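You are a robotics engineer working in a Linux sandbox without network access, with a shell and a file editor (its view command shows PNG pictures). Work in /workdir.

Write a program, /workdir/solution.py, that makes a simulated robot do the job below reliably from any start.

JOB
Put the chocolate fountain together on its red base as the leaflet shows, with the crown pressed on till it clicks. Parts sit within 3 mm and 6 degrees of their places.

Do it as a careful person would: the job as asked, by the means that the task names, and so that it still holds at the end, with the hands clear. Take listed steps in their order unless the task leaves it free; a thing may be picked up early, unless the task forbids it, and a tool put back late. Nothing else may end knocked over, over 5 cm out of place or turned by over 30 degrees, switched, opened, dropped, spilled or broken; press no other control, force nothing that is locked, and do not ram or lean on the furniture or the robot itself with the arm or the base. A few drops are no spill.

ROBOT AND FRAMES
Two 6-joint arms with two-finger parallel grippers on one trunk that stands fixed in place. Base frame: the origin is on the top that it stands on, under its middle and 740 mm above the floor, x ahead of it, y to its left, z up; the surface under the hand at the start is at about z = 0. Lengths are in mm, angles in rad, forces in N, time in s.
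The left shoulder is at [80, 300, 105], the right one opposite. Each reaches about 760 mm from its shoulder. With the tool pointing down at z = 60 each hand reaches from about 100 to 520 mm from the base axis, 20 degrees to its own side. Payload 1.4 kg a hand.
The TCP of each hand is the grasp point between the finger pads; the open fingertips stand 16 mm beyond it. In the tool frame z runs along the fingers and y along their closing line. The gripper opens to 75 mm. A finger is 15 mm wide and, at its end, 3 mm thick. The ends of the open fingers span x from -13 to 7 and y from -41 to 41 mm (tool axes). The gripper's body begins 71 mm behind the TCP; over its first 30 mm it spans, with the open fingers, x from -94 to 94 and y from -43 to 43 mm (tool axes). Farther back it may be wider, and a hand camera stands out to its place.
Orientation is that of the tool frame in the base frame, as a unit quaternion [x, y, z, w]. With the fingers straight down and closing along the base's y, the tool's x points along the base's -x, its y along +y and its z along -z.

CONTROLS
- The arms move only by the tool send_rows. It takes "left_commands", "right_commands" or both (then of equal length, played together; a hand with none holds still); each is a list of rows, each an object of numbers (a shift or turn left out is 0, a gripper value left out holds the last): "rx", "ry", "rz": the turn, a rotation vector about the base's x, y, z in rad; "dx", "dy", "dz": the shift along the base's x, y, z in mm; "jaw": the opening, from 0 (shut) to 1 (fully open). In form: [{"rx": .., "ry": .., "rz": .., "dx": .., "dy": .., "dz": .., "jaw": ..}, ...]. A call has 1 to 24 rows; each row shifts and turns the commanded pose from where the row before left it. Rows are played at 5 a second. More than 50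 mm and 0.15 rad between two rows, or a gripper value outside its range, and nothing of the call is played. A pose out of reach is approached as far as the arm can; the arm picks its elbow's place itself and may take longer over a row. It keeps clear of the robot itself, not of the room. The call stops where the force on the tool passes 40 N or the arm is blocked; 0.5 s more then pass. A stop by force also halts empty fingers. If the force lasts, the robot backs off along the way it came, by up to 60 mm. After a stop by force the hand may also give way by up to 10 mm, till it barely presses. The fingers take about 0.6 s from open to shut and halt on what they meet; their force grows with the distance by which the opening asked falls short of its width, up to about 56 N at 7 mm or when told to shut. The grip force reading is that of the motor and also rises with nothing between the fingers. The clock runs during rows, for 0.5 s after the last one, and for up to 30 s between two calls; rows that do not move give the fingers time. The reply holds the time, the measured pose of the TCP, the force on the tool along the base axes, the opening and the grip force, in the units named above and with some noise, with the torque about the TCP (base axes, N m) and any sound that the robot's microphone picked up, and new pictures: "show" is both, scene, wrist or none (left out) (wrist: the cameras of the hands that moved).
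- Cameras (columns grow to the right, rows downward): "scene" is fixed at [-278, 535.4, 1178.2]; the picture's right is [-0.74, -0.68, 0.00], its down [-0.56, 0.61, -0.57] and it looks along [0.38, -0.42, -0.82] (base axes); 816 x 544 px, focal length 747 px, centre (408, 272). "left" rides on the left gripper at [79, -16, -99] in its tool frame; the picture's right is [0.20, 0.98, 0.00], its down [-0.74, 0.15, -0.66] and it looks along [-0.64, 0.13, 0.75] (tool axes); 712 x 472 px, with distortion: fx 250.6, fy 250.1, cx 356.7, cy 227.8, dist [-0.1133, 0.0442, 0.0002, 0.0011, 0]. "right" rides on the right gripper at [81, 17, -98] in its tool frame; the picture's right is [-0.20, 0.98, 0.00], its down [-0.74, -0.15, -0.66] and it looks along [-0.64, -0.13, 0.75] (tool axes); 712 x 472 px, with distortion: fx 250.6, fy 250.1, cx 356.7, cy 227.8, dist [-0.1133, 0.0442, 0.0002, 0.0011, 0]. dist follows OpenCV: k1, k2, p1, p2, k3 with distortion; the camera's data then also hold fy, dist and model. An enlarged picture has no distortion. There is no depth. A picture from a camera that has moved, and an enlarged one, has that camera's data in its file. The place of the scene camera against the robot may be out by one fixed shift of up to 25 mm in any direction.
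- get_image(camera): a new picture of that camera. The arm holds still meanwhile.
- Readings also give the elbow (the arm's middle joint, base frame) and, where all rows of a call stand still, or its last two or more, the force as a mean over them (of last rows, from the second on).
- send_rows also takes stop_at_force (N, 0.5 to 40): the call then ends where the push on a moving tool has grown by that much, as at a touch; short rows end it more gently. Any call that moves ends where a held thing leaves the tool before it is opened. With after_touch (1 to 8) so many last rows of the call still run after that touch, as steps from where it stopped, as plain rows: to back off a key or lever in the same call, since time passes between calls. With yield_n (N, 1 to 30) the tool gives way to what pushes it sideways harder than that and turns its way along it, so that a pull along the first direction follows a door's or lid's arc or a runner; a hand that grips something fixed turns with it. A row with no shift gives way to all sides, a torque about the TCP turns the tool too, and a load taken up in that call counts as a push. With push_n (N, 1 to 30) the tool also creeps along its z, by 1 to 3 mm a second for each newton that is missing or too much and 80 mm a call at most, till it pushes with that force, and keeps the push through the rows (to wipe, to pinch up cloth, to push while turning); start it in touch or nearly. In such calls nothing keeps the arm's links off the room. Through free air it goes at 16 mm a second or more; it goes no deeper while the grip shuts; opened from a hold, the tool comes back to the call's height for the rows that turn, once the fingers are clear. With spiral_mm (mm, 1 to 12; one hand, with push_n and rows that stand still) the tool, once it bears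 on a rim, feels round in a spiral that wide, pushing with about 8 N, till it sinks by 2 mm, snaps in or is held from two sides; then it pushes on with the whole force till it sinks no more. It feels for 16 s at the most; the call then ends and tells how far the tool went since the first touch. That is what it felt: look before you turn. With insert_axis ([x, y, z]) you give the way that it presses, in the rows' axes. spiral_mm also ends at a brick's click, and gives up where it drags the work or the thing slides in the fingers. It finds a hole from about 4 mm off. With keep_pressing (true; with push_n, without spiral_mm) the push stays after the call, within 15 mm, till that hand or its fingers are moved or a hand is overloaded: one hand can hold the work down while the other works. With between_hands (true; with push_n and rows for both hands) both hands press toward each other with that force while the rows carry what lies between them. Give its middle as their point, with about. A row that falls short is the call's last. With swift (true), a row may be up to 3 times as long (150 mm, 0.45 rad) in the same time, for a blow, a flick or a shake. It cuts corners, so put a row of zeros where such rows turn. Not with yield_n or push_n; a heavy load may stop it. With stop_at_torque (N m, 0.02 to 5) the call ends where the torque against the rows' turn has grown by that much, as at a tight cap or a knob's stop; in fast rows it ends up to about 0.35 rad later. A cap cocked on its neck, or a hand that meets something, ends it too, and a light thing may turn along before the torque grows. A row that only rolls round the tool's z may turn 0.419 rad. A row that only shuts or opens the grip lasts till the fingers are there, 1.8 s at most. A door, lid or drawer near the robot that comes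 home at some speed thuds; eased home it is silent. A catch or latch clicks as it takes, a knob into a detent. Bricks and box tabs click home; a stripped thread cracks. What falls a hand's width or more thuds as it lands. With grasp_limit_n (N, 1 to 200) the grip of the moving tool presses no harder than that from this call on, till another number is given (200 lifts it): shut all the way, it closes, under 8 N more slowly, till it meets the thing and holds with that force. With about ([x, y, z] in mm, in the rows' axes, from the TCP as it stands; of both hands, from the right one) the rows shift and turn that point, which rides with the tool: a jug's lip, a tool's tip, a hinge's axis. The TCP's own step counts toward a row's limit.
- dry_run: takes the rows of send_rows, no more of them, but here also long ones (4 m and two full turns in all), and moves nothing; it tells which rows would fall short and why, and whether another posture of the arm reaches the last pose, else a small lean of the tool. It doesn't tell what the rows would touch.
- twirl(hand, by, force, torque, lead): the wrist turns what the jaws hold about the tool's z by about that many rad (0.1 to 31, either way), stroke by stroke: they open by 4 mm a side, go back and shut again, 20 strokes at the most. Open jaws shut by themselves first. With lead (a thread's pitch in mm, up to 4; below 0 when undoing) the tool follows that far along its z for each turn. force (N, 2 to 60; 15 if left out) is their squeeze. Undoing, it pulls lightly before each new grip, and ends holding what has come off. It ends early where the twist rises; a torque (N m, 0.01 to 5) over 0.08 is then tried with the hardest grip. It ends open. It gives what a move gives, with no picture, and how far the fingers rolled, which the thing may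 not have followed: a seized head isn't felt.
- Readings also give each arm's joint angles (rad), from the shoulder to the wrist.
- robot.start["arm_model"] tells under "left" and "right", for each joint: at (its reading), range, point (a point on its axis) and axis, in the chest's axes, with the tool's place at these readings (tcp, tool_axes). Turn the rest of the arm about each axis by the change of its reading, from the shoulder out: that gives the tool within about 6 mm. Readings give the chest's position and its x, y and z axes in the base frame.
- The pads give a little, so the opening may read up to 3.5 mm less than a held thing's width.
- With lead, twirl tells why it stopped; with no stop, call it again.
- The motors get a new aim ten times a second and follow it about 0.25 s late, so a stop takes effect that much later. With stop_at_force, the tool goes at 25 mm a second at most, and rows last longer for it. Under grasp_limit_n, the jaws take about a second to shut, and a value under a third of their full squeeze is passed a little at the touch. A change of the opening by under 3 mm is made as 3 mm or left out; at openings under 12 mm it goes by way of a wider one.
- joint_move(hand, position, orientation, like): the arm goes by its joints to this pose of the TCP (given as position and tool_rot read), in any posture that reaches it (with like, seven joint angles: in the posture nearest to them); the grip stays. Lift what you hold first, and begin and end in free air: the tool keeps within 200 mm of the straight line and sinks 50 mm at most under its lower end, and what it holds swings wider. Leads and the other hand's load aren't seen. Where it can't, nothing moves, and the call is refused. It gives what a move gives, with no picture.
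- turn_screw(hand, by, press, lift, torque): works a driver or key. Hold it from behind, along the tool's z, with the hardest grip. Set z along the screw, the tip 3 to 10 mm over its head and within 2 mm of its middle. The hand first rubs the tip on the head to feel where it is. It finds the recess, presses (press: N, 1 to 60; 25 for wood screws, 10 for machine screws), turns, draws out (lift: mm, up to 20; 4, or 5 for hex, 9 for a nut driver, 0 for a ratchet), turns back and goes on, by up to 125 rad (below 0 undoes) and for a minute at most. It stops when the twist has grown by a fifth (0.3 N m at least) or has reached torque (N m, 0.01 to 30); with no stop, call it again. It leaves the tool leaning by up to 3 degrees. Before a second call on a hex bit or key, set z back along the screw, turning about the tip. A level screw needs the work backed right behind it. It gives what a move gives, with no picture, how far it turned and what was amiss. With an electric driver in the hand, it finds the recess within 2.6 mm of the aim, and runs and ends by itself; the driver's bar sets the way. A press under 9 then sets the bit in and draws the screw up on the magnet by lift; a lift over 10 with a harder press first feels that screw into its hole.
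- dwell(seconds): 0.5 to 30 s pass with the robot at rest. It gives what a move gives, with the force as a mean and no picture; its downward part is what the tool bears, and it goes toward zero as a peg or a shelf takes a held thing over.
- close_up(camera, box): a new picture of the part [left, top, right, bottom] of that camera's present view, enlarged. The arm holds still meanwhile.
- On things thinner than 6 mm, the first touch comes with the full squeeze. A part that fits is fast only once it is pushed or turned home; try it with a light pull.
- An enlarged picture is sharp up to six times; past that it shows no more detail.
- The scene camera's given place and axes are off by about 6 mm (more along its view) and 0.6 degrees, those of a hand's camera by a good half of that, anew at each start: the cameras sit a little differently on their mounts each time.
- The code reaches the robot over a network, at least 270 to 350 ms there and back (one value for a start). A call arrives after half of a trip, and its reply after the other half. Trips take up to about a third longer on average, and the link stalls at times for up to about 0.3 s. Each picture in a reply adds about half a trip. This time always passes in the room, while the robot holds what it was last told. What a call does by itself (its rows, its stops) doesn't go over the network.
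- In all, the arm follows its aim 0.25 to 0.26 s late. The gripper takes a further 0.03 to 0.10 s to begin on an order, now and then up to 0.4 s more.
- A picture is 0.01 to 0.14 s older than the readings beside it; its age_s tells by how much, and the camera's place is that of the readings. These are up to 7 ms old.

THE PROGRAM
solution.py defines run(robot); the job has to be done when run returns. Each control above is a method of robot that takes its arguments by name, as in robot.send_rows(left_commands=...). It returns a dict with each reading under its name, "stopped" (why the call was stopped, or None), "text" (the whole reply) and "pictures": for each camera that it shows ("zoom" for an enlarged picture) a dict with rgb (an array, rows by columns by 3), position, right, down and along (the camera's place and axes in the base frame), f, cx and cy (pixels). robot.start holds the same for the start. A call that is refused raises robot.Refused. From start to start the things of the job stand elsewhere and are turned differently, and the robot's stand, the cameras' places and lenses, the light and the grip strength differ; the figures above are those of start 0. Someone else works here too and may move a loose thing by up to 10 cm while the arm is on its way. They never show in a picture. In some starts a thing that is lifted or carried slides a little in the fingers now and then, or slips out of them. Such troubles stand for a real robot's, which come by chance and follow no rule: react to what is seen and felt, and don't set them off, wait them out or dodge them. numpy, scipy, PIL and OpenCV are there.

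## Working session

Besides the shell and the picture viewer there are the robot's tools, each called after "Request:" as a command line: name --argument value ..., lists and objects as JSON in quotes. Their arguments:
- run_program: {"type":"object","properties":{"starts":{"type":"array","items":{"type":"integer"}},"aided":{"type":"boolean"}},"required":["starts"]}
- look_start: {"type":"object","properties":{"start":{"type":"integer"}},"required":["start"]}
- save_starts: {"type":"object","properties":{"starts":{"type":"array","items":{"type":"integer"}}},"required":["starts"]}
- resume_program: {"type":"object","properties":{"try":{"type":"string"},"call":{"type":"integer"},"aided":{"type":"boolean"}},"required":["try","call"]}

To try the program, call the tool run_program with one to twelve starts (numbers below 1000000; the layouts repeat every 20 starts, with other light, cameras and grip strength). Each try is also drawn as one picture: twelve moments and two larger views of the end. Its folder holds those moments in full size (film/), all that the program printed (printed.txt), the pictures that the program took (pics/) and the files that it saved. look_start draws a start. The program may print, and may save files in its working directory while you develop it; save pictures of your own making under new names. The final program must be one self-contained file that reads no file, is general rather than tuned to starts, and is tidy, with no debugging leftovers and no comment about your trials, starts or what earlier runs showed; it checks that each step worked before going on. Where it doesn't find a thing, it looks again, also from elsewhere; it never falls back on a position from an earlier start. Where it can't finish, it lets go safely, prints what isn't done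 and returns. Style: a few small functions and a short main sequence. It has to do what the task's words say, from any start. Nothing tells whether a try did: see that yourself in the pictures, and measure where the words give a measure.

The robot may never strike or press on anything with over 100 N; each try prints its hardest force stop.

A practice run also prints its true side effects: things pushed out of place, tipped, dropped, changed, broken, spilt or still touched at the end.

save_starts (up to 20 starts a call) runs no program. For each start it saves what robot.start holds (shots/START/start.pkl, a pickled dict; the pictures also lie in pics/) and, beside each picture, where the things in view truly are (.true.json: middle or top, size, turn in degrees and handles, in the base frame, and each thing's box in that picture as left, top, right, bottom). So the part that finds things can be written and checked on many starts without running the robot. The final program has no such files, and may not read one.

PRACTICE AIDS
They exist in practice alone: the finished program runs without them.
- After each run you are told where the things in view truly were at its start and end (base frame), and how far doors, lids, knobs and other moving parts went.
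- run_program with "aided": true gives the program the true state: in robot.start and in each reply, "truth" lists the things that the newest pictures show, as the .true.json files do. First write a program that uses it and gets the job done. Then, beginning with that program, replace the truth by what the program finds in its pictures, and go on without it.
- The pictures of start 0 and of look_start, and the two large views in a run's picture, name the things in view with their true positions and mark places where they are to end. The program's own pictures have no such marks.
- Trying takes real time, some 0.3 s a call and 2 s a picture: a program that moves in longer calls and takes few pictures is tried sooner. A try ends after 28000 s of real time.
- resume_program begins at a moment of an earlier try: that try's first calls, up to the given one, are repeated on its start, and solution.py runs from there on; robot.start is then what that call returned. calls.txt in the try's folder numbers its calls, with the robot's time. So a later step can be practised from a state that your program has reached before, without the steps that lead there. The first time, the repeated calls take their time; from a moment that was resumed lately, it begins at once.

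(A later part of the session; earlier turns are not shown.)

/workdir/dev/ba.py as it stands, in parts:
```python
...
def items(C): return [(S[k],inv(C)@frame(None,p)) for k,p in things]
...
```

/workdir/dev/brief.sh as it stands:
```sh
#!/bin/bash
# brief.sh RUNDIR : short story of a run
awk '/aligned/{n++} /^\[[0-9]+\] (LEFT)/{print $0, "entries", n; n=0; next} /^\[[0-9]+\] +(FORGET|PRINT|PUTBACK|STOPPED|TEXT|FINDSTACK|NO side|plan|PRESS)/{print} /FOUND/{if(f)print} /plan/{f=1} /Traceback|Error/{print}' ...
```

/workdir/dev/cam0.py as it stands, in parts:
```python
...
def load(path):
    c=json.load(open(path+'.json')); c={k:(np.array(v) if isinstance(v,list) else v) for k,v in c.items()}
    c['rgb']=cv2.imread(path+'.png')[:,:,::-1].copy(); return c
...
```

Request:
run_program --starts '[315,316,304,319,301,305,307,308,309,311,317,312]' --aided true

```text
start 315: the program ran to its end; ended at 1210 s after 732 calls; force stops 0; side effects: none; picture: runs/018_start315/film.png
truly, at the start (base frame, mm): red fountain base middle [290.0, 100.0, 54.0], turned -90.0 degrees; steel fountain basin middle [300.0, 315.0, 24.0], turned 180.0 degrees; white spiral auger middle [375.0, -140.0, 88.0], turned 180.0 degrees; cream fountain tower middle [375.0, -63.0, 100.0], turned -180.0 degrees; large steel tier middle [260.0, -253.0, 22.0], turned -180.0 degrees; red spacer sleeve middle [375.0, -215.0, 20.0], turned -180.0 degrees; middle steel tier middle [258.0, -100.0, 22.0], turned -180.0 degrees; red spacer sleeve middle [375.0, -288.0, 20.0], turned 180.0 degrees; small steel tier middle [355.0, 475.0, 22.0], turned -180.0 degrees; cream fountain crown middle [240.0, 475.0, 20.0], turned 180.0 degrees; brown basin tray middle [300.0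, 375.0, 7.0], turned -180.0 degrees; fountain leaflet middle [572.0, 191.0, 133.0], turned -96.0 degrees; brown tower tray middle [300.0, -175.0, 12.0], turned -180.0 degrees
truly, at the end (base frame, mm): steel fountain basin middle [289.0, 100.0, 89.0], turned 83.0 degrees; cream fountain tower middle [289.0, 100.0, 169.0], turned 128.0 degrees; large steel tier middle [289.0, 99.0, 138.0], turned 169.0 degrees; middle steel tier middle [289.0, 100.0, 184.0], turned -176.0 degrees; small steel tier middle [289.0, 100.0, 230.0], turned 105.0 degrees; cream fountain crown middle [289.0, 100.0, 264.0], turned 111.0 degrees; brown basin tray middle [300.0, 375.0, 7.0], turned -180.0 degrees; brown tower tray middle [300.0, -175.0, 12.0], turned -180.0 degrees; fountain leaflet middle [572.0, 191.0, 133.0], turned -96.0 degrees
[93] the basin is not to be found
[732] The fountain is put together.
real 1927 cpu 109 pics 177

start 316: the program ran to its end; ended at 1133 s after 710 calls; force stops 0; side effects: none; picture: runs/018_start316/film.png
truly, at the start (base frame, mm): red fountain base middle [290.0, -50.0, 54.0], turned -90.0 degrees; steel fountain basin middle [318.0, 195.0, 24.0], turned -178.0 degrees; white spiral auger middle [375.0, -290.0, 88.0], turned 180.0 degrees; cream fountain tower middle [375.0, -213.0, 100.0], turned -180.0 degrees; large steel tier middle [260.0, -403.0, 22.0], turned -180.0 degrees; red spacer sleeve middle [375.0, -365.0, 20.0], turned -180.0 degrees; middle steel tier middle [258.0, -250.0, 22.0], turned -180.0 degrees; red spacer sleeve middle [375.0, -438.0, 20.0], turned 180.0 degrees; small steel tier middle [367.0, 357.0, 22.0], turned -178.0 degrees; cream fountain crown middle [252.0, 353.0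, 20.0], turned -178.0 degrees; brown basin tray middle [316.0, 255.0, 7.0], turned -178.0 degrees; brown tower tray middle [300.0, -325.0, 12.0], turned -180.0 degrees; fountain leaflet middle [571.0, -70.0, 133.0], turned -93.0 degrees
truly, at the end (base frame, mm): red fountain base middle [290.0, -50.0, 54.0], turned -90.0 degrees; steel fountain basin middle [291.0, -50.0, 89.0], turned 160.0 degrees; cream fountain tower middle [291.0, -50.0, 169.0], turned -178.0 degrees; large steel tier middle [291.0, -50.0, 138.0], turned -165.0 degrees; middle steel tier middle [292.0, -50.0, 184.0], turned -107.0 degrees; small steel tier middle [292.0, -50.0, 230.0], turned 146.0 degrees; cream fountain crown middle [291.0, -50.0, 264.0], turned 70.0 degrees; brown tower tray middle [300.0, -325.0, 12.0], turned 180.0 degrees; brown basin tray middle [316.0, 255.0, 7.0], turned -178.0 degrees
[556] the small tier slipped out of the fingers
[710] The fountain is put together.
real 2011 cpu 97 pics 167

start 304: the program ran to its end; ended at 1059 s after 703 calls; force stops 0; side effects: none; picture: runs/018_start304/film.png
truly, at the start (base frame, mm): red fountain base middle [290.0, -50.0, 54.0], turned -90.0 degrees; steel fountain basin middle [329.0, 193.0, 24.0], turned -173.0 degrees; white spiral auger middle [375.0, -290.0, 88.0], turned 180.0 degrees; cream fountain tower middle [375.0, -213.0, 100.0], turned -180.0 degrees; large steel tier middle [260.0, -403.0, 22.0], turned -180.0 degrees; red spacer sleeve middle [375.0, -365.0, 20.0], turned -180.0 degrees; middle steel tier middle [258.0, -250.0, 22.0], turned -180.0 degrees; red spacer sleeve middle [375.0, -438.0, 20.0], turned 180.0 degrees; small steel tier middle [364.0,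 359.0, 22.0], turned -173.0 degrees; cream fountain crown middle [249.0, 345.0, 20.0], turned -173.0 degrees; brown basin tray middle [322.0, 253.0, 7.0], turned -173.0 degrees; brown tower tray middle [300.0, -325.0, 12.0], turned -180.0 degrees; fountain leaflet middle [586.0, -42.0, 133.0], turned -93.0 degrees
truly, at the end (base frame, mm): red fountain base middle [290.0, -50.0, 54.0], turned -90.0 degrees; steel fountain basin middle [289.0, -50.0, 89.0], turned 153.0 degrees; cream fountain tower middle [288.0, -49.0, 169.0], turned -178.0 degrees; large steel tier middle [288.0, -50.0, 138.0], turned -158.0 degrees; middle steel tier middle [288.0, -50.0, 184.0], turned 174.0 degrees; small steel tier middle [289.0, -49.0, 230.0], turned 94.0 degrees; cream fountain crown middle [288.0, -49.0, 264.0], turned 91.0 degrees; brown tower tray middle [300.0, -325.0, 12.0], turned 180.0 degrees; brown basin tray middle [322.0, 253.0, 7.0], turned -173.0 degrees
[703] The fountain is put together.
real 1952 cpu 96 pics 168

start 319: the program ran to its end; ended at 1089 s after 678 calls; force stops 0; side effects: none; picture: runs/018_start319/film.png
truly, at the start (base frame, mm): red fountain base middle [290.0, -50.0, 54.0], turned -90.0 degrees; steel fountain basin middle [319.0, 177.0, 24.0], turned -178.0 degrees; white spiral auger middle [375.0, -290.0, 88.0], turned 180.0 degrees; cream fountain tower middle [375.0, -213.0, 100.0], turned -180.0 degrees; large steel tier middle [260.0, -403.0, 22.0], turned -180.0 degrees; red spacer sleeve middle [375.0, -365.0, 20.0], turned -180.0 degrees; middle steel tier middle [258.0, -250.0, 22.0], turned -180.0 degrees; red spacer sleeve middle [375.0, -438.0, 20.0], turned 180.0 degrees; small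 steel tier middle [369.0, 339.0, 22.0], turned -178.0 degrees; cream fountain crown middle [254.0, 335.0, 20.0], turned -178.0 degrees; brown basin tray middle [317.0, 237.0, 7.0], turned -178.0 degrees; brown tower tray middle [300.0, -325.0, 12.0], turned -180.0 degrees; fountain leaflet middle [593.0, -32.0, 133.0], turned -90.0 degrees
truly, at the end (base frame, mm): red fountain base middle [290.0, -50.0, 54.0], turned -90.0 degrees; steel fountain basin middle [291.0, -50.0, 89.0], turned 150.0 degrees; cream fountain tower middle [292.0, -50.0, 169.0], turned 180.0 degrees; large steel tier middle [292.0, -50.0, 138.0], turned -156.0 degrees; middle steel tier middle [292.0, -49.0, 184.0], turned -108.0 degrees; small steel tier middle [292.0, -49.0, 230.0], turned 84.0 degrees; cream fountain crown middle [292.0, -50.0, 264.0], turned 75.0 degrees; brown tower tray middle [300.0, -325.0, 12.0], turned 180.0 degrees; brown basin tray middle [317.0, 237.0, 7.0], turned -178.0 degrees
[678] The fountain is put together.
real 2055 cpu 93 pics 161

start 301: the program ran to its end; ended at 1043 s after 641 calls; force stops 0; side effects: none; picture: runs/018_start301/film.png
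truly, at the start (base frame, mm): red fountain base middle [290.0, -50.0, 54.0], turned -90.0 degrees; steel fountain basin middle [308.0, 178.0, 24.0], turned 178.0 degrees; white spiral auger middle [375.0, -290.0, 88.0], turned 180.0 degrees; cream fountain tower middle [375.0, -213.0, 100.0], turned -180.0 degrees; large steel tier middle [260.0, -403.0, 22.0], turned -180.0 degrees; red spacer sleeve middle [375.0, -365.0, 20.0], turned -180.0 degrees; middle steel tier middle [258.0, -250.0, 22.0], turned -180.0 degrees; red spacer sleeve middle [375.0, -438.0, 20.0], turned 180.0 degrees; small steel tier middle [368.0, 336.0, 22.0], turned 178.0 degrees; cream fountain crown middle [253.0, 339.0, 20.0], turned 178.0 degrees; brown tower tray middle [300.0, -325.0, 12.0], turned -180.0 degrees; brown basin tray middle [310.0, 238.0, 7.0], turned 178.0 degrees; fountain leaflet middle [565.0, -101.0, 133.0], turned -94.0 degrees
truly, at the end (base frame, mm): red fountain base middle [290.0, -50.0, 54.0], turned -90.0 degrees; steel fountain basin middle [289.0, -50.0, 89.0], turned 148.0 degrees; white spiral auger middle [290.0, -50.0, 173.0], turned -152.0 degrees; cream fountain tower middle [288.0, -50.0, 169.0], turned -179.0 degrees; large steel tier middle [288.0, -50.0, 138.0], turned -89.0 degrees; middle steel tier middle [288.0, -50.0, 184.0], turned -108.0 degrees; small steel tier middle [289.0, -50.0, 230.0], turned 87.0 degrees; cream fountain crown middle [288.0, -50.0, 264.0], turned 81.0 degrees; brown tower tray middle [300.0, -325.0, 12.0], turned 180.0 degrees; brown basin tray middle [310.0, 238.0, 7.0], turned 178.0 degrees
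[641] The fountain is put together.
real 1947 cpu 96 pics 171

start 305: the program ran to its end; ended at 1029 s after 651 calls; force stops 0; side effects: none; picture: runs/018_start305/film.png
truly, at the start (base frame, mm): red fountain base middle [290.0, 150.0, 54.0], turned -90.0 degrees; steel fountain basin middle [300.0, 365.0, 24.0], turned 180.0 degrees; white spiral auger middle [375.0, -90.0, 88.0], turned 180.0 degrees; cream fountain tower middle [375.0, -13.0, 100.0], turned -180.0 degrees; large steel tier middle [260.0, -203.0, 22.0], turned -180.0 degrees; red spacer sleeve middle [375.0, -165.0, 20.0], turned -180.0 degrees; middle steel tier middle [258.0, -50.0, 22.0], turned -180.0 degrees; red spacer sleeve middle [375.0, -238.0, 20.0], turned 180.0 degrees; small steel tier middle [355.0, 525.0, 22.0], turned -180.0 degrees; cream fountain crown middle [240.0, 525.0, 20.0], turned 180.0 degrees; brown basin tray middle [300.0, 425.0, 7.0], turned -180.0 degrees; fountain leaflet middle [558.0, 132.0, 133.0], turned -90.0 degrees; brown tower tray middle [300.0, -125.0, 12.0], turned -180.0 degrees
truly, at the end (base frame, mm): red fountain base middle [290.0, 150.0, 54.0], turned -90.0 degrees; steel fountain basin middle [289.0, 150.0, 89.0], turned 132.0 degrees; cream fountain tower middle [289.0, 150.0, 169.0], turned -160.0 degrees; large steel tier middle [289.0, 150.0, 138.0], turned -172.0 degrees; middle steel tier middle [290.0, 149.0, 184.0], turned -162.0 degrees; small steel tier middle [289.0, 149.0, 230.0], turned 108.0 degrees; cream fountain crown middle [289.0, 150.0, 264.0], turned 95.0 degrees; brown basin tray middle [300.0, 425.0, 7.0], turned -180.0 degrees; brown tower tray middle [300.0, -125.0, 12.0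], turned -180.0 degrees
[651] The fountain is put together.
real 1805 cpu 93 pics 163

start 307: the program ran to its end; ended at 1084 s after 678 calls; force stops 0; side effects: none; picture: runs/018_start307/film.png
truly, at the start (base frame, mm): red fountain base middle [290.0, 150.0, 54.0], turned -90.0 degrees; steel fountain basin middle [307.0, 397.0, 24.0], turned 178.0 degrees; white spiral auger middle [375.0, -90.0, 88.0], turned 180.0 degrees; cream fountain tower middle [375.0, -13.0, 100.0], turned -180.0 degrees; large steel tier middle [260.0, -203.0, 22.0], turned -180.0 degrees; red spacer sleeve middle [375.0, -165.0, 20.0], turned -180.0 degrees; middle steel tier middle [258.0, -50.0, 22.0], turned -180.0 degrees; red spacer sleeve middle [375.0, -238.0, 20.0], turned 180.0 degrees; small steel tier middle [369.0, 554.0, 22.0], turned 178.0 degrees; cream fountain crown middle [254.0, 559.0, 20.0], turned 178.0 degrees; fountain leaflet middle [583.0, 219.0, 133.0], turned -88.0 degrees; brown basin tray middle [309.0, 457.0, 7.0], turned 178.0 degrees; brown tower tray middle [300.0, -125.0, 12.0], turned -180.0 degrees
truly, at the end (base frame, mm): red fountain base middle [290.0, 150.0, 54.0], turned -90.0 degrees; steel fountain basin middle [289.0, 150.0, 89.0], turned 112.0 degrees; white spiral auger middle [290.0, 150.0, 173.0], turned -152.0 degrees; cream fountain tower middle [288.0, 150.0, 169.0], turned -161.0 degrees; large steel tier middle [289.0, 150.0, 138.0], turned -103.0 degrees; middle steel tier middle [289.0, 150.0, 184.0], turned -172.0 degrees; small steel tier middle [289.0, 149.0, 230.0], turned 103.0 degrees; cream fountain crown middle [288.0, 150.0, 264.0], turned 89.0 degrees; brown basin tray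 middle [309.0, 457.0, 7.0], turned 178.0 degrees; brown tower tray middle [300.0, -125.0, 12.0], turned -180.0 degrees; fountain leaflet middle [583.0, 219.0, 133.0], turned -88.0 degrees
[678] The fountain is put together.
real 1822 cpu 92 pics 166

start 308: the program ran to its end; ended at 976 s after 614 calls; force stops 0; side effects: none; picture: runs/018_start308/film.png
truly, at the start (base frame, mm): red fountain base middle [290.0, 100.0, 54.0], turned -90.0 degrees; steel fountain basin middle [318.0, 333.0, 24.0], turned -176.0 degrees; white spiral auger middle [375.0, -140.0, 88.0], turned 180.0 degrees; cream fountain tower middle [375.0, -63.0, 100.0], turned -180.0 degrees; large steel tier middle [260.0, -253.0, 22.0], turned -180.0 degrees; red spacer sleeve middle [375.0, -215.0, 20.0], turned -180.0 degrees; middle steel tier middle [258.0, -100.0, 22.0], turned -180.0 degrees; red spacer sleeve middle [375.0, -288.0, 20.0], turned 180.0 degrees; small steel tier middle [362.0, 496.0, 22.0], turned -176.0 degrees; cream fountain crown middle [248.0, 489.0, 20.0], turned -176.0 degrees; brown basin tray middle [314.0, 393.0, 7.0], turned -176.0 degrees; brown tower tray middle [300.0, -175.0, 12.0], turned -180.0 degrees; fountain leaflet middle [563.0, 124.0, 133.0], turned -91.0 degrees
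truly, at the end (base frame, mm): red fountain base middle [290.0, 100.0, 54.0], turned -90.0 degrees; steel fountain basin middle [290.0, 99.0, 89.0], turned 126.0 degrees; white spiral auger middle [290.0, 100.0, 173.0], turned -147.0 degrees; cream fountain tower middle [289.0, 99.0, 169.0], turned -169.0 degrees; large steel tier middle [289.0, 99.0, 138.0], turned -174.0 degrees; middle steel tier middle [289.0, 98.0, 184.0], turned -166.0 degrees; small steel tier middle [289.0, 98.0, 230.0], turned 99.0 degrees; cream fountain crown middle [289.0, 99.0, 264.0], turned 98.0 degrees; brown basin tray middle [314.0, 393.0, 7.0], turned -176.0 degrees; brown tower tray middle [300.0, -175.0, 12.0], turned -180.0 degrees
[614] The fountain is put together.
real 1734 cpu 88 pics 157

start 309: the program ran to its end; ended at 1069 s after 682 calls; force stops 0; side effects: none; picture: runs/018_start309/film.png
truly, at the start (base frame, mm): red fountain base middle [290.0, -50.0, 54.0], turned -90.0 degrees; steel fountain basin middle [304.0, 180.0, 24.0], turned 179.0 degrees; white spiral auger middle [375.0, -290.0, 88.0], turned 180.0 degrees; cream fountain tower middle [375.0, -213.0, 100.0], turned -180.0 degrees; large steel tier middle [260.0, -403.0, 22.0], turned -180.0 degrees; red spacer sleeve middle [375.0, -365.0, 20.0], turned -180.0 degrees; middle steel tier middle [258.0, -250.0, 22.0], turned -180.0 degrees; red spacer sleeve middle [375.0, -438.0, 20.0], turned 180.0 degrees; small steel tier middle [361.0, 339.0, 22.0], turned 179.0 degrees; cream fountain crown middle [246.0, 341.0, 20.0], turned 179.0 degrees; brown basin tray middle [304.0, 240.0, 7.0], turned 179.0 degrees; brown tower tray middle [300.0, -325.0, 12.0],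 turned -180.0 degrees; fountain leaflet middle [594.0, -19.0, 133.0], turned -90.0 degrees
truly, at the end (base frame, mm): red fountain base middle [290.0, -50.0, 54.0], turned -90.0 degrees; steel fountain basin middle [290.0, -51.0, 89.0], turned 129.0 degrees; cream fountain tower middle [289.0, -51.0, 169.0], turned -178.0 degrees; large steel tier middle [289.0, -51.0, 138.0], turned -153.0 degrees; middle steel tier middle [290.0, -51.0, 184.0], turned 173.0 degrees; red spacer sleeve middle [289.0, -51.0, 216.0], turned -108.0 degrees; small steel tier middle [289.0, -51.0, 230.0], turned 81.0 degrees; cream fountain crown middle [289.0, -51.0, 264.0], turned 154.0 degrees; brown tower tray middle [300.0, -325.0, 12.0], turned 180.0 degrees; brown basin tray middle [304.0, 240.0, 7.0], turned 179.0 degrees
[590] the crown is not where it was
[682] The fountain is put together.
real 1841 cpu 97 pics 170

start 311: the program ran to its end; ended at 1000 s after 645 calls; force stops 0; side effects: none; picture: runs/018_start311/film.png
truly, at the start (base frame, mm): red fountain base middle [290.0, -50.0, 54.0], turned -90.0 degrees; steel fountain basin middle [300.0, 165.0, 24.0], turned 180.0 degrees; white spiral auger middle [375.0, -290.0, 88.0], turned 180.0 degrees; cream fountain tower middle [375.0, -213.0, 100.0], turned -180.0 degrees; large steel tier middle [260.0, -403.0, 22.0], turned -180.0 degrees; red spacer sleeve middle [375.0, -365.0, 20.0], turned -180.0 degrees; middle steel tier middle [258.0, -250.0, 22.0], turned -180.0 degrees; red spacer sleeve middle [375.0, -438.0, 20.0], turned 180.0 degrees; small steel tier middle [355.0, 325.0, 22.0], turned -180.0 degrees; cream fountain crown middle [240.0, 325.0, 20.0], turned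 180.0 degrees; brown tower tray middle [300.0, -325.0, 12.0], turned -180.0 degrees; brown basin tray middle [300.0, 225.0, 7.0], turned -180.0 degrees; fountain leaflet middle [583.0, -56.0, 133.0], turned -95.0 degrees
truly, at the end (base frame, mm): red fountain base middle [290.0, -50.0, 54.0], turned -90.0 degrees; steel fountain basin middle [290.0, -51.0, 89.0], turned 133.0 degrees; white spiral auger middle [290.0, -50.0, 173.0], turned -151.0 degrees; cream fountain tower middle [290.0, -51.0, 169.0], turned -178.0 degrees; large steel tier middle [289.0, -51.0, 138.0], turned -153.0 degrees; middle steel tier middle [290.0, -51.0, 184.0], turned 174.0 degrees; small steel tier middle [289.0, -52.0, 230.0], turned 88.0 degrees; cream fountain crown middle [290.0, -51.0, 264.0], turned 76.0 degrees; brown tower tray middle [300.0, -325.0, 12.0], turned 180.0 degrees; brown basin tray middle [300.0, 225.0, 7.0], turned 180.0 degrees
[645] The fountain is put together.
real 1774 cpu 94 pics 163

start 317: the program ran to its end; ended at 1066 s after 671 calls; force stops 0; side effects: none; picture: runs/018_start317/film.png
truly, at the start (base frame, mm): red fountain base middle [290.0, 150.0, 54.0], turned -90.0 degrees; steel fountain basin middle [301.0, 428.0, 24.0], turned -180.0 degrees; white spiral auger middle [375.0, -90.0, 88.0], turned 180.0 degrees; cream fountain tower middle [375.0, -13.0, 100.0], turned -180.0 degrees; large steel tier middle [260.0, -203.0, 22.0], turned -180.0 degrees; red spacer sleeve middle [375.0, -165.0, 20.0], turned -180.0 degrees; middle steel tier middle [258.0, -50.0, 22.0], turned -180.0 degrees; red spacer sleeve middle [375.0, -238.0, 20.0], turned 180.0 degrees; small steel tier middle [355.0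, 589.0, 22.0], turned -180.0 degrees; cream fountain crown middle [240.0, 588.0, 20.0], turned -180.0 degrees; fountain leaflet middle [579.0, 197.0, 133.0], turned -83.0 degrees; brown tower tray middle [300.0, -125.0, 12.0], turned -180.0 degrees; brown basin tray middle [301.0, 488.0, 7.0], turned -180.0 degrees
truly, at the end (base frame, mm): red fountain base middle [290.0, 150.0, 54.0], turned -90.0 degrees; steel fountain basin middle [290.0, 151.0, 89.0], turned 141.0 degrees; cream fountain tower middle [290.0, 152.0, 169.0], turned -158.0 degrees; small steel tier middle [289.0, 152.0, 230.0], turned 104.0 degrees; cream fountain crown middle [290.0, 152.0, 264.0], turned 91.0 degrees; brown basin tray middle [301.0, 488.0, 7.0], turned -180.0 degrees; brown tower tray middle [301.0, -125.0, 12.0], turned 180.0 degrees
[671] The fountain is put together.
real 1927 cpu 85 pics 153

start 312: the program ran to its end; ended at 991 s after 659 calls; force stops 0; side effects: none; picture: runs/018_start312/film.png
truly, at the start (base frame, mm): red fountain base middle [290.0, -50.0, 54.0], turned -90.0 degrees; steel fountain basin middle [312.0, 190.0, 24.0], turned -178.0 degrees; white spiral auger middle [375.0, -290.0, 88.0], turned 180.0 degrees; cream fountain tower middle [375.0, -213.0, 100.0], turned -180.0 degrees; large steel tier middle [260.0, -403.0, 22.0], turned -180.0 degrees; red spacer sleeve middle [375.0, -365.0, 20.0], turned -180.0 degrees; middle steel tier middle [258.0, -250.0, 22.0], turned -180.0 degrees; red spacer sleeve middle [375.0, -438.0, 20.0], turned 180.0 degrees; small steel tier middle [362.0, 351.0, 22.0], turned -178.0 degrees; cream fountain crown middle [247.0, 348.0, 20.0], turned -178.0 degrees;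 brown basin tray middle [310.0, 250.0, 7.0], turned -178.0 degrees; brown tower tray middle [300.0, -325.0, 12.0], turned -180.0 degrees; fountain leaflet middle [566.0, -90.0, 133.0], turned -95.0 degrees
truly, at the end (base frame, mm): red fountain base middle [290.0, -50.0, 54.0], turned -90.0 degrees; steel fountain basin middle [289.0, -51.0, 89.0], turned 149.0 degrees; cream fountain tower middle [289.0, -50.0, 169.0], turned -179.0 degrees; large steel tier middle [289.0, -51.0, 138.0], turned -155.0 degrees; middle steel tier middle [289.0, -50.0, 184.0], turned 174.0 degrees; small steel tier middle [289.0, -51.0, 230.0], turned 85.0 degrees; cream fountain crown middle [289.0, -50.0, 264.0], turned 72.0 degrees; brown tower tray middle [300.0, -325.0, 12.0], turned 180.0 degrees; brown basin tray middle [310.0, 250.0, 7.0], turned -178.0 degrees
[659] The fountain is put together.
real 1850 cpu 91 pics 159
```

```bash
cd /workdir/dev; cat > t_mark.py <<'E'
import glob,re,sys,numpy as np,collections
np.set_printoptions(precision=2,suppress=True,linewidth=200)
KEY=dict(basin='basin',auger='auger',tower='tower',crown='crown')|{'large tier':'large','middle tier':'middle','small tier':'small','first sleeve':'sleeve1','second sleeve':'sleeve'}
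D=collections.defaultdict(list); worst={}
for f in sorted(glob.glob(f'../runs/{sys.argv[1]}_start*/log.txt')):
    last={}
    for l in open(f):
        if ' MARK ' in l:
            tag,name,side,yaw,o=eval(l.split('MARK ',1)[1])
            for who in ('basin','tower',KEY[name]):
                if who in o: D[name,tag,'own' if who==KEY[name] else who].append(o[who])
            if tag=='left': last.update(o)
    print(f.split('/')[2],' '.join(f"{k} {np.hypot(*v[:2]):.1f}" for k,v in last.items()))
for name in ['basin','auger','tower','large tier','first sleeve','middle tier','second sleeve','small tier','crown']:
    for who in ('own','tower'):
        s=''
        for tag in ('threaded','near','sunk','centred','left'):
            v=np.array(D.get((name,tag,who),[]))
            if len(v): s+=f" | {tag} {v[:,0].mean():+.1f}±{v[:,0].std():.1f},{v[:,1].mean():+.1f}±{v[:,1].std():.1f}"
        if s: print(f'{name:13s} {who:5s}',s)
E
python3 t_mark.py 018
```

```text
018_start301 basin 1.0 auger 0.0 tower 1.9 large 1.9 sleeve1 2.3 middle 1.9 sleeve 1.9 small 1.0 crown 1.9
018_start304 basin 1.0 auger 0.0 tower 2.3 large 2.0 sleeve1 2.0 middle 2.0 sleeve 2.3 small 1.4 crown 2.3
018_start305 basin 1.0 auger 0.0 tower 1.0 large 1.0 sleeve1 0.0 middle 1.0 sleeve 1.0 small 1.4 crown 1.0
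018_start307 basin 1.0 auger 0.0 tower 1.9 large 1.0 sleeve1 1.0 middle 1.0 sleeve 1.9 small 1.4 crown 1.9
018_start308 basin 1.0 auger 0.0 tower 1.4 large 1.4 sleeve1 2.0 middle 2.3 sleeve 2.3 small 2.3 crown 1.4
018_start309 basin 1.1 auger 0.0 tower 1.4 large 1.4 sleeve1 0.0 middle 1.1 sleeve 1.4 small 1.4 crown 1.4
018_start311 basin 0.9 auger 0.0 tower 0.9 large 1.4 sleeve1 2.0 middle 0.9 sleeve 0.9 small 2.2 crown 0.9
018_start312 basin 1.4 auger 0.0 tower 0.9 large 1.4 sleeve1 2.0 middle 0.9 sleeve 2.2 small 1.4 crown 0.9
018_start315 basin 1.0 auger 0.0 tower 1.0 large 1.4 sleeve1 1.4 middle 1.0 sleeve 1.4 small 1.0 crown 1.0
018_start316 basin 0.9 auger 0.0 tower 0.9 large 0.9 sleeve1 2.2 middle 2.0 sleeve 0.9 small 2.0 crown 0.9
018_start317 basin 0.9 auger 0.0 tower 2.0 large 2.2 sleeve1 1.4 middle 2.0 sleeve 0.9 small 2.2 crown 2.0
018_start319 basin 1.0 auger 0.0 tower 2.0 large 2.0 sleeve1 2.0 middle 2.2 sleeve 2.0 small 2.2 crown 2.0
basin         own    | threaded +0.1±0.6,+0.1±0.8 | near +0.2±0.7,+0.2±0.7 | sunk +0.2±0.7,+0.1±0.5 | centred +0.4±0.7,-0.1±0.6 | left +0.3±0.7,-0.0±0.6
auger         own    | threaded -0.5±0.5,+0.1±0.6 | near -0.5±0.5,+0.0±0.6 | sunk -0.3±0.5,+0.1±0.5 | centred -0.2±0.4,+0.1±0.4 | left +0.0±0.0,+0.0±0.0
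tower         own    | threaded -1.4±0.7,-0.2±0.8 | near -1.4±0.7,-0.2±0.8 | sunk -0.7±0.8,-0.4±0.7 | centred -0.9±0.8,-0.6±0.9 | left -0.5±0.6,-0.4±0.8
large tier    own    | threaded -1.1±1.2,+0.1±1.2 | near -1.2±1.2,-0.4±1.1 | sunk -1.2±1.6,-0.4±1.3 | centred -1.3±1.2,-0.5±1.6 | left -1.0±1.1,-0.3±1.2
large tier    tower  | threaded -0.7±0.7,-0.3±0.9 | near -1.0±1.1,-0.5±0.9 | sunk -0.7±1.2,-0.5±1.0 | centred -0.7±1.0,-0.5±0.9 | left -0.6±0.9,-0.3±0.8
first sleeve  own    | sunk -0.4±1.6,-0.3±1.1 | centred -1.3±1.5,-0.2±1.2 | left -1.1±1.3,-0.4±1.1
first sleeve  tower  | threaded -0.7±1.0,-0.5±0.9 | near -0.7±1.0,-0.3±1.1 | sunk -0.2±1.2,-0.4±0.9 | centred -0.7±1.3,-0.1±1.0 | left -0.3±1.0,-0.2±0.7
middle tier   own    | threaded -0.9±1.6,+0.1±1.1 | near -0.9±1.4,-0.3±1.4 | sunk -0.1±2.5,-0.3±1.2 | centred -0.9±1.4,-0.5±1.3 | left -0.6±1.3,-0.4±1.0
middle tier   tower  | threaded -0.5±1.1,-0.4±0.6 | near -0.5±1.1,-0.5±0.8 | sunk +0.0±1.7,-0.3±0.8 | centred -0.5±1.3,-0.4±0.9 | left -0.4±1.0,-0.3±0.6
second sleeve own    | threaded -1.3±1.2,-0.9±1.5 | near -1.3±1.5,-0.4±1.5 | sunk -0.3±2.5,-0.4±1.4 | centred -1.5±1.3,-0.3±1.4 | left -0.8±1.2,-0.6±1.0
second sleeve tower  | threaded -0.7±1.0,-0.6±0.9 | near -0.7±1.1,-0.3±1.0 | sunk -0.3±2.0,-0.4±0.9 | centred -1.0±1.1,-0.4±0.8 | left -0.5±0.9,-0.3±0.7
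small tier    own    | threaded +0.2±1.0,-0.6±1.6 | near +0.4±1.1,-0.4±1.6 | sunk +1.4±1.9,-0.4±1.5 | centred +0.1±0.8,-0.3±1.7 | left +0.3±0.7,-0.5±1.5
small tier    tower  | threaded +0.1±0.7,-0.5±1.3 | near -0.0±0.5,-0.5±1.1 | sunk +0.6±1.3,-0.4±1.0 | centred +0.1±0.6,-0.3±1.1 | left +0.2±0.6,-0.5±1.1
crown         own    | threaded -0.2±2.2,-0.3±1.6 | near -0.3±2.1,-0.2±1.7 | sunk +2.9±1.9,-0.4±1.5 | centred -4.1±2.2,-0.3±1.3 | left -0.6±0.9,-0.3±1.1
crown         tower  | threaded -0.0±1.0,-0.4±1.2 | near -0.0±1.0,-0.2±1.3 | sunk +1.6±1.4,-0.5±1.2 | centred -2.4±1.1,-0.2±1.2 | left -0.6±0.9,-0.3±1.1
```

```bash
cd /workdir/dev; for r in 315 316 309; do echo == $r; ./brief.sh ../runs/018_start$r 130 | grep -v STOPPED | grep -v "True rel.*entries 1$" | head -40; done; for r in ../runs/018_*; do echo $r $(grep -c STOPPED $r/log.txt) $(./brief.sh $r 200 | grep LEFT | awk '{print $NF}' | tr '\n' ' '); done
```

```text
== 315
[93] PRINT the basin is not to be found
[99] plan basin left [ 42.   34.5 -62.5] [285.6 317.7   5. ]
[158] plan auger right [36.  58.7 92. ] [ 357.3 -137.2    5.1]
[215] plan tower left [ 29.  -10.5 -62.4] [357.4 -60.4   4.7]
[301] LEFT tower True rel [-0.   0.4 73.8] tilt [0.2 0.1] world [274.3 103.8  73.9] [0.  0.2] entries 2
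[301] plan large tier left [ 33.  -51.8 -62.5] [ 240.3 -249.1    5. ]
[376] plan first sleeve right [ 37.   46.3 102.1] [ 356.6 -213.     4.7]
[451] plan middle tier left [ 37.  -45.5 -42.2] [240.3 -95.9   4.9]
[517] plan second sleeve left [ 38.  -63.2 -42. ] [ 355.9 -286.6    4.8]
[522] PRINT dry run refuses left [ 344.1 -263.3  110.7] row 18: the arm is stretched; short by 8.0 mm and 0.0 rad; another posture
[594] plan small tier left [ 37.   32.1 -41.9] [342.5 476.9   5. ]
[662] plan crown left [ 52.   26.8 -42.5] [227.9 478.9   5.4]
[719] TEXT heard: snap
[722]   PRESS None h 174.9 off [-7.2 -0.1] tilt [1.4 0.1] lag [ -7.8   5.7 -12. ] F [-0.4  0.1 -3.8]
[732] PRINT The fountain is put together.
== 316
[31] plan basin left [ 42.  -32.7 -58.2] [306.4 196.8   5.1]
[95] plan auger right [36.  21.8 48.1] [ 370.4 -290.1    4.9]
[164] plan tower right [29.  45.7 48.1] [ 370.4 -212.5    5. ]
[248] LEFT tower True rel [-0.1 -0.3 74.4] tilt [0.2 0.1] world [285.4 -49.3  74.7] [-0.   0.1] entries 2
[248] plan large tier right [33. 32. 48.] [ 255.3 -403.7    5.1]
[321] plan first sleeve right [ 37.  -11.9  47.8] [ 371.1 -365.5    4.5]
[399] plan middle tier right [ 37.  -25.4  47.7] [ 252.8 -249.6    5.1]
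[462] plan second sleeve right [ 41.  -24.2  47.9] [ 371.  -439.7    4.6]
[533] plan small tier left [ 37.   41.1 -56.7] [361.6 359.2   5.1]
[555] TEXT stopped in row 6 (left hand): the held thing left the tool; the commanded pose is now the measured one
[556] PRINT the small tier slipped out of the fingers
[558] FORGET small tier [351.1 344.7 182.3]
[558] LEFT small tier lost entries 0
[562] FOUND small tier [372.5 357.7   4.3]
[562] plan small tier left [ 37.  -39.5 -76.8] [372.5 357.7   4.3]
[634] plan crown left [ 47.   56.5 -57. ] [246.9 355.5   5.2]
[699] TEXT heard: snap
[701]   PRESS None h 176.4 off [-7.7 -1. ] tilt [1.5 0.2] lag [ 5.8 -0.4  2.7] F [4.5 0.  5.6]
[710] PRINT The fountain is put together.
== 309
[31] plan basin left [ 42.   -7.  -57.6] [287.6 184.1   5. ]
[94] plan auger right [36.  22.5 49. ] [ 368.6 -286.9    5.1]
[151] plan tower right [29.  46.5 49. ] [ 367.7 -209.4    5. ]
[230] LEFT tower True rel [ 0.3  0.  74.1] tilt [ 0.2 -0. ] world [280.4 -45.3  74.9] [-0.   0.1] entries 2
[230] plan large tier right [33.  22.5 49.2] [ 255.5 -402.1    5. ]
[297] plan first sleeve right [ 37.  -11.3  49.1] [ 370.9 -362.1    4.5]
[376] plan middle tier right [37.  55.4 49. ] [ 251.1 -247.7    4.9]
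[440] plan second sleeve right [ 41.  -23.6  49. ] [ 372.  -436.2    4.7]
[512] plan small tier left [ 37.   38.6 -57.2] [346.3 343.2   5.2]
[579] plan crown left [ 47.   54.3 -57.4] [232.3 343.5   5.1]
[589] FORGET crown [232.6 344.2   5.1]
[590] PRINT the crown is not where it was
[607] FOUND crown [219.3 283.2   4.4]
[607] plan crown right [52.  74.7 48.9] [219.3 283.2   4.4]
[669] TEXT heard: snap
[672]   PRESS None h 175.3 off [-7.9  0.9] tilt [1.4 0.1] lag [1.5 0.1 2.4] F [ 0.4 -0.9 -1.5]
[682] PRINT The fountain is put together.
../runs/018_start301 0 1 1 2 1 1 1 1 1 1
../runs/018_start304 0 1 1 2 1 1 1 2 1 1
../runs/018_start305 0 1 1 2 1 2 1 1 1 1
../runs/018_start307 0 1 1 2 1 1 1 1 1 1
../runs/018_start308 0 1 1 2 1 1 1 1 1 1
../runs/018_start309 0 1 1 2 1 1 1 1 1 1
../runs/018_start311 0 1 1 2 1 1 1 1 1 1
../runs/018_start312 0 1 1 2 1 1 1 2 1 1
../runs/018_start315 12 1 1 2 1 1 1 1 1 1
../runs/018_start316 1 1 1 2 1 1 1 1 0 1 1
../runs/018_start317 0 1 1 2 1 1 1 1 1 1
../runs/018_start319 0 1 1 2 1 1 1 1 1 1
```

```bash
cd /workdir/dev; awk -F'[][]' '$2<=99' ../runs/018_start315/log.txt | grep -E "FOUND|FORGET|basin|PRINT|travelled|STOPPED" | cut -c1-170 | head -80
```

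```text
[4]   travelled left [280. 300. 265.] miss [ 2.4 -0.4  2.2]
[7]   travelled right [ 280. -300.  265.] miss [2.4 1.  0.7]
[10]   travelled right [ 240.2 -426.2  290. ] miss [-1.8  2.5 -1.3]
[12]   travelled left [245. 300. 220.] miss [1.8 0.3 1.8]
[13]     fit p3 l basin q0.50 n150 t0.91 s1 sh1.00 ok d [-3.3 -1.6  6.4 -1.3 -0.9  0.1] sd [35.7 33.5 11.8] at [303.9 310.3  11.4]
[13]     fit p3 l basin q0.14 n23 t0.95 s9 sh0.79 BAD d [51.3 91.8 10.4  0.9 -2.4  3.3] sd [39.  35.  24.9] at [533.9  95.7  15.4]
[13]     fit p3 l basin q0.26 n46 t1.00 s6 sh0.77 BAD d [ 19.7 -15.1 -27.7   4.3   0.1   0. ] sd [37.7 33.4 16.7] at [348.2  38.8 -22.7]
[13]     fit p3 l basin q0.27 n48 t1.00 s7 sh0.79 BAD d [-10.3 -33.8 -31.5   2.    2.6  -0.6] sd [37.5 33.6 17.4] at [353.9  34.9 -26.5]
[14] FOUND base [295.6 106.6  -0. ]
[15]     fit p5 l basin q0.41 n208 t0.78 s2 sh1.00 ok d [-7.4 12.1  3.3 -0.  -0.   0.3] sd [18.3 17.7  2.9] at [294.5 321.    8.3]
[16] FOUND crown [230.1 478.4   5. ]
[17] FOUND small tier [344.8 483.8   5. ]
[19]   travelled left [190.8 169.2 220. ] miss [-1.2  2.1  0.5]
[20]     fit p8 l basin q0.40 n68 t0.83 s0 sh0.63 ok d [ 1.7 -0.4  0.2 -0.1  0.1 -0.1] sd [13.5 13.5  2.4] at [288.4 318.5   5.2]
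[20]     fit p8 l basin q0.13 n20 t0.94 s0 sh0.77 BAD d [ 2.3  5.   0.2  0.  -0.   0.2] sd [13.7 15.2  2.6] at [504.8  92.2   5.2]
[20]     fit p8 l basin q0.11 n23 t0.62 s0 sh0.99 BAD d [-4.2 -2.6  0.3 -0.  -0.  -0.1] sd [13.8 15.4  2.6] at [459.6   7.7   5.3]
[21] FOUND tower [371.8 -56.    5. ]
[22]     fit p10 l basin q0.41 n142 t0.70 s1 sh0.69 ok d [-0.6  1.   1.9 -0.   0.1  0. ] sd [13.3 13.2  2.3] at [288.5 319.6   6.9]
[23] FOUND middle tier [256.3 -95.9   5. ]
[25]   travelled left [240.2 426.2 290. ] miss [-2.8 -0.  -0.9]
[27]   travelled right [ 245. -300.  220.] miss [ 1.4 -0.9  0.6]
[28]     fit p12 r basin q0.10 n32 t0.41 s0 sh1.00 BAD d [ 2.6  2.9 -0.6  0.  -0.   0. ] sd [16.5 16.   2.7] at [ 266.4 -240.6    4.4]
[28]     fit p12 r basin q0.08 n13 t0.99 s1 sh0.79 BAD d [ 2.1 -2.2  3.2  0.2 -0.2  0.2] sd [16.6 16.8  3. ] at [500.5  13.7   8.2]
[29] FOUND first sleeve [ 363.6 -212.7    5. ]
[30] FOUND second sleeve [ 361.  -286.2    5. ]
[31] FOUND large tier [ 247.  -248.2    5. ]
[32] FOUND auger [ 365.3 -137.7    5. ]
[34]   travelled right [ 190.8 -169.2  220. ] miss [-0.7 -2.4 -0.7]
[35]     fit p17 r basin q0.12 n16 t1.00 s1 sh0.72 BAD d [ 8.6 -2.4 -0.2  0.   0.   0. ] sd [12.9 12.6  2.4] at [498.7  22.1   4.8]
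[35]     fit p17 r basin q0.15 n17 t0.82 s1 sh0.60 BAD d [ 9.9 -3.3 -1.   0.   0.1  0. ] sd [12.8 12.5  2.4] at [496.2  -8.5   4. ]
[35]     fit p17 r basin q0.13 n17 t0.85 s1 sh0.76 BAD d [ 3.6  0.5  1.5  0.  -0.  -0. ] sd [12.9 12.7  2.5] at [489.4  91.7   6.5]
[37]   travelled right [ 240.2 -426.2  290. ] miss [-0.7  2.9 -2.2]
[39]   travelled left [215.6 144.4 265. ] miss [ 0.5 -2.5  1.7]
[40]     fit p18 l basin q0.13 n27 t0.97 s0 sh1.00 BAD d [ 1.8  1.2 -1.3  0.   0.   0. ] sd [13.  12.7  2.5] at [500.4  89.7   3.7]
[40]     fit p18 l basin q0.13 n27 t0.62 s0 sh1.00 BAD d [ 0.  -1.  -0.5  0.  -0.  -0. ] sd [13.  12.7  2.5] at [457.5   0.    4.5]
[40]     fit p18 l basin q0.10 n21 t0.82 s1 sh1.00 BAD d [ 2.6 10.  -0.6  0.   0.   0. ] sd [13.1 12.7  2.5] at [505.3 167.1   4.4]
[42]   travelled left [280. 300. 265.] miss [1.9 0.7 1.7]
[43]     fit p19 l basin q0.10 n22 t1.00 s1 sh1.00 BAD d [ 5.5  8.  -2.5  0.1  0.1  0. ] sd [12.8 12.8  2.7] at [491.2  82.4   2.5]
[43]     fit p19 l basin q0.12 n26 t0.91 s0 sh1.00 BAD d [ 1.8  0.6  0.  -0.  -0.   0. ] sd [12.8 12.7  2.6] at [493.7 179.3   5. ]
[43]     fit p19 l basin q0.11 n24 t0.93 s1 sh1.00 BAD d [-6.4 -1.4 -1.4  0.1  0.  -0. ] sd [12.8 12.8  2.7] at [485.8 104.    3.6]
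[43]     fit p19 l basin q0.10 n22 t0.95 s0 sh1.00 BAD d [-1.4  3.8  1.  -0.  -0.1  0. ] sd [12.8 12.7  2.7] at [491.5 150.5   6. ]
[45]   travelled left [211.5 406.1 220. ] miss [0.1 2.3 1.8]
[46]     fit p20 l basin q0.44 n69 t0.87 s0 sh0.53 ok d [-4.5  1.8 -0.9  0.1 -0.   0. ] sd [12.4 12.5  2.3] at [286.7 319.7   4.1]
[46]     fit p20 l basin q0.10 n22 t1.00 s0 sh1.00 BAD d [-0.4 -0.2 -0.3  0.  -0.   0. ] sd [12.5 12.9  2.5] at [499.3 323.2   4.7]
[46]     fit p20 l basin q0.10 n22 t1.00 s2 sh1.00 BAD d [11.8 -1.5  2.3 -0.1 -0.  -0. ] sd [12.5 12.8  2.5] at [497.6 265.3   7.3]
[46]     fit p20 l basin q0.11 n24 t0.97 s21 sh1.00 BAD d [ 41.4 -39.9   0.8  -0.1   0.   -0.3] sd [12.4 12.8  2.4] at [509.  323.9   5.8]
[48]   travelled left [240.2 426.2 290. ] miss [-1.3 -2.4 -1. ]
[50]   travelled right [ 215.6 -144.4  265. ] miss [2.4 0.6 0.1]
[51]     fit p21 r basin q0.13 n16 t0.74 s0 sh0.61 BAD d [ 5.3  3.2 -0.8  0.   0.   0. ] sd [12.6 12.4  2.5] at [495.   -8.5   4.2]
[51]     fit p21 r basin q0.12 n18 t0.91 s2 sh0.86 BAD d [14.6 -7.4  0.8 -0.  -0.  -0.1] sd [12.7 12.6  2.7] at [495.9 153.6   5.8]
[53]   travelled right [ 280. -300.  265.] miss [-0.2  1.3 -0.3]
[54]     fit p22 r basin q0.09 n12 t1.00 s0 sh0.72 BAD d [ 1.7  1.9  0.4  0.  -0.   0. ] sd [12.1 12.4  2.5] at [495.1  23.7   5.4]
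[54]     fit p22 r basin q0.11 n12 t1.00 s0 sh0.59 BAD d [-1.6 -2.4 -0.8 -0.   0.  -0. ] sd [12.2 12.4  2.6] at [495.   67.7   4.2]
[54]     fit p22 r basin q0.16 n13 t1.00 s0 sh0.46 BAD d [ 0.2 -0.   0.6  0.   0.   0. ] sd [12.2 12.5  2.6] at [486.6 101.    5.6]
[54]     fit p22 r basin q0.11 n15 t0.62 s2 sh0.71 BAD d [ 1.9 15.6  0.3  0.  -0.   0.1] sd [12.1 12.3  2.5] at [497.1 -26.5   5.3]
[56]   travelled right [ 211.5 -406.1  220. ] miss [ 2.2 -0.2 -0.3]
[57]     fit p23 r basin q0.12 n22 t0.00 s0 sh0.88 BAD d [-2.   0.9 -0.3 -0.   0.  -0. ] sd [12.3 12.7  2.5] at [ 450.7 -551.3    4.7]
[57]     fit p23 r basin q0.12 n31 t0.01 s1 sh1.00 BAD d [ 6.2  4.4  1.  -0.  -0.   0.1] sd [12.3 12.3  2.3] at [ 262.6 -549.7    6. ]
[57]     fit p23 r basin q0.10 n23 t0.00 s0 sh1.00 BAD d [ 1.3  0.3 -1.3  0.   0.  -0. ] sd [12.3 12.6  2.5] at [ 420.3 -551.1    3.7]
[57]     fit p23 r basin q0.11 n26 t0.01 s0 sh0.99 BAD d [-5.4 -1.7  0.9 -0.  -0.  -0.1] sd [12.3 12.4  2.4] at [ 325.3 -550.5    5.9]
[59]   travelled right [ 240.2 -426.2  290. ] miss [-1.8  1.9 -2.4]
[61]   travelled left [240.2 426.2 265. ] miss [1.8 1.7 2.5]
[62]     fit p24 l basin q0.11 n21 t0.93 s4 sh0.88 BAD d [  0.8 -23.    0.9  -0.   -0.   -0.2] sd [12.2 12.6  2.5] at [515.4 341.1   5.9]
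[62]     fit p24 l basin q0.09 n12 t1.00 s0 sh0.57 BAD d [ 7.1  1.3  0.3 -0.   0.   0. ] sd [12.1 12.5  2.6] at [501.7 284.7   5.3]
[62]     fit p24 l basin q0.07 n10 t0.82 s0 sh0.67 BAD d [-1.   0.1 -0.5  0.  -0.  -0. ] sd [12.1 12.5  2.5] at [478.3 327.3   4.5]
[62]     fit p24 l basin q0.08 n16 t0.39 s0 sh0.92 BAD d [-0.8 -0.5 -0.   0.   0.  -0. ] sd [12.2 12.5  2.5] at [459.3 391.4   5. ]
[64]   travelled left [291.8 206.3 245. ] miss [1.3 0.5 1.4]
[65]     fit p25 l basin q0.12 n25 t0.94 s0 sh0.96 BAD d [ 0.8 -0.2 -0.6  0.   0.   0. ] sd [12.3 12.2  2.3] at [497.   98.1   4.4]
[65]     fit p25 l basin q0.11 n26 t0.94 s2 sh1.00 BAD d [  2.7 -12.7  -1.8   0.    0.   -0.1] sd [12.4 12.2  2.3] at [497.  162.6   3.2]
[65]     fit p25 l basin q0.09 n20 t0.92 s0 sh1.00 BAD d [ 0.7 -0.4 -0.5  0.   0.   0. ] sd [12.3 12.2  2.3] at [498.3 139.6   4.5]
[65]     fit p25 l basin q0.08 n15 t0.62 s0 sh0.93 BAD d [ 2.7  6.1 -0.1  0.   0.   0. ] sd [12.3 12.3  2.4] at [461.7   1.7   4.9]
[67]   travelled left [128.4 112.1 245. ] miss [1.1 0.3 0.8]
[68]     fit p26 l basin q0.13 n26 t0.97 s1 sh1.00 BAD d [-1.9 -1.5  1.7  0.  -0.   0. ] sd [12.4 12.2  2.5] at [495.8  88.4   6.7]
[68]     fit p26 l basin q0.13 n26 t0.60 s0 sh1.00 BAD d [-0.9 -4.9  0.4  0.  -0.  -0. ] sd [12.4 12.2  2.5] at [447.9   3.3   5.4]
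[71]   travelled left [160.  473.2 245. ] miss [0.3 2.2 2.5]
[72]     fit p27 l basin q0.10 n13 t0.22 s0 sh0.73 BAD d [ 3.5 -0.1  0.5 -0.  -0.   0. ] sd [12.4 13.4  3. ] at [489.1 733.3   5.5]
[72]     fit p27 l basin q0.08 n11 t0.43 s0 sh0.79 BAD d [ 1.  -3.1 -1.   0.   0.1 -0. ] sd [12.4 13.3  3. ] at [502.3 700.1   4. ]
[72]     fit p27 l basin q0.11 n17 t0.00 s0 sh0.87 BAD d [-0.4  4.9 -0.2  0.   0.   0.1] sd [12.3 13.2  2.9] at [405.4 736.7   4.8]
[74]   travelled left [341.9 197.4 280. ] miss [-3.1  0.7  0.8]
[75]     fit p28 l basin q0.07 n17 t0.73 s0 sh1.00 BAD d [ 1.6 -1.7 -0.1 -0.  -0.  -0. ] sd [12.2 12.1  2.5] at [466.2  87.9   4.9]
```

```bash
cd /workdir/dev; awk -F'[][]' '$2>=545 && $2<=562' ../runs/018_start316/log.txt | grep -vE " fit .*(sleeve|tower|base|basin|large|middle|auger)" | cut -c1-170 | head -40; python3 - <<E
import pickle,sys
sys.path.insert(0,'.')
import sol, numpy as np
REC,CALLS=pickle.load(open('../runs/018_start316/rec.pkl','rb'))
for c in CALLS:
    if 549<=c[0]<=558:
        r=c[3]; t=[x for x in r.get('truth',[]) if 'small' in x['name']]
        print(c[0],c[1],r.get('time'),r.get('left_position'),r.get('left_opening'),r.get('left_grip_force'),r.get('heard'),[(x['centre'],x['tilt']) for x in t], len(c[2].get('left_commands',[])))
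        if c[0]==555: print(np.array([[x[k] for k in ('dx','dy','dz')] for x in c[2]['left_commands'][:8]]).round())
E
```

```text
[550]   jaws left (0,) -> 39.2 55.0
[550] TAKE small tier 39.2 [29.9 -0.9 30. ] [ 0.2 -0.3]
[552]     fit p129 l small tier* q0.61 n287 t0.78 s1 sh0.90 ok d [-0.   1.2  1.4  0.1 -0.2 -0. ] sd [1.9 1.7 2.3] at [361.5 358.9  41.5]
[552]  HOLD 39.2 [29.   0.3 29.1] [361.6 359.   41.5] [ 0.6 -0.6]
[555] STOPPED stopped in row 6 (left hand): the held thing left the tool; the commanded pose is now the measured one
[555] TEXT stopped in row 6 (left hand): the held thing left the tool; the commanded pose is now the measured one
[556] PRINT the small tier slipped out of the fingers
[557]   jaws left (70,) -> 69.8 0.0
[558] FORGET small tier [351.1 344.7 182.3]
[558] LEFT small tier lost
[558] MARK ('left', 'small tier', 'left', -57, {'basin': (0.5, 0.8, 0), 'auger': (0.0, 0.0, 0), 'tower': (0.5, 0.8, 0), 'large': (0.5, 0.8, 0), 'sleeve1': (1.9, 1.1, 0), 
[560]   travelled left [245.  300.1 220. ] miss [1.4 1.1 1.4]
[561]     fit p130 l crown q0.46 n60 t0.83 s0 sh1.00 ok d [ 0.3 -1.8  1.1 -0.2 -0.1 -0.1] sd [4.3 3.2 2.8] at [247.5 353.8   6.2]
[561]     fit p130 l small tier q0.46 n42 t0.68 s0 sh1.00 ok d [-3.8  1.   2.  -0.  -0.   0. ] sd [10.3 10.   3.4] at [371.6 356.9   4.5]
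[561]     fit p130 l small tier q0.08 n6 t0.78 s0 sh1.00 BAD d [ 1.5  3.1  0.3  0.  -0.   0. ] sd [10.2 10.3  3.5] at [470.2  73.2   2.8]
[561]     fit p130 l small tier q0.46 n43 t0.68 s11 sh1.00 ok d [31.9  1.6  2.5 -0.  -0.  -0.3] sd [10.3 10.   3.4] at [371.2 356.8   5. ]
[562]     fit p131 l small tier q0.64 n265 t0.55 s1 sh1.00 ok d [ 0.5  0.6  3.2  0.   0.  -0. ] sd [10.3 10.   3.4] at [371.6 357.5   5.7]
[562]     fit p131 l small tier q0.64 n265 t0.55 s1 sh1.00 ok d [ 0.  -0.   3.2  0.   0.  -0. ] sd [10.3 10.   3.4] at [371.6 357.5   5.7]
[562] FOUND small tier [372.5 357.7   4.3]
[562] plan small tier left [ 37.  -39.5 -76.8] [372.5 357.7   4.3]
[562]   jaws left (70,) -> 69.8 None
549 send_rows 869.2 [363.2, 354.6, 53.6] 69.7 0.1 None [([367.0, 357.0, 22.0], 0)] 2
550 send_rows 871.1 [363.0, 355.3, 53.9] 39.2 55.0 None [([367.0, 357.0, 22.0], 0)] 4
551 send_rows 874.4 [362.6, 354.4, 90.1] 39.2 54.7 None [([366.0, 358.0, 58.0], 0)] 12
552 close_up None None None None None [([366.0, 358.0, 58.0], 0)] 0
553 dry_run None None None None None [([366.0, 358.0, 58.0], 0)] 24
554 dry_run None None None None None [([366.0, 358.0, 58.0], 0)] 24
555 send_rows 878.6 [364.5, 354.8, 155.6] 0.0 42.5 None [([376.0, 354.0, 22.0], 0)] 24
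[[ 1. -0. 11.]
 [ 1. -0. 12.]
 [-0.  0. 12.]
 [-0.  0. 12.]
 [-0.  0. 12.]
 [-0.  0. 13.]
 [-0.  0. 13.]
 [-0.  0. 13.]]
556 dwell 880.5 [364.1, 354.7, 155.2] 0.0 42.5 None [([376.0, 354.0, 22.0], 0)] 0
557 send_rows 882.5 [364.2, 355.0, 155.2] 69.8 0.0 None [([376.0, 354.0, 22.0], 0)] 4
558 send_rows 885.8 [350.7, 339.7, 229.9] 69.8 0.2 None [([376.0, 354.0, 22.0], 0)] 12
```

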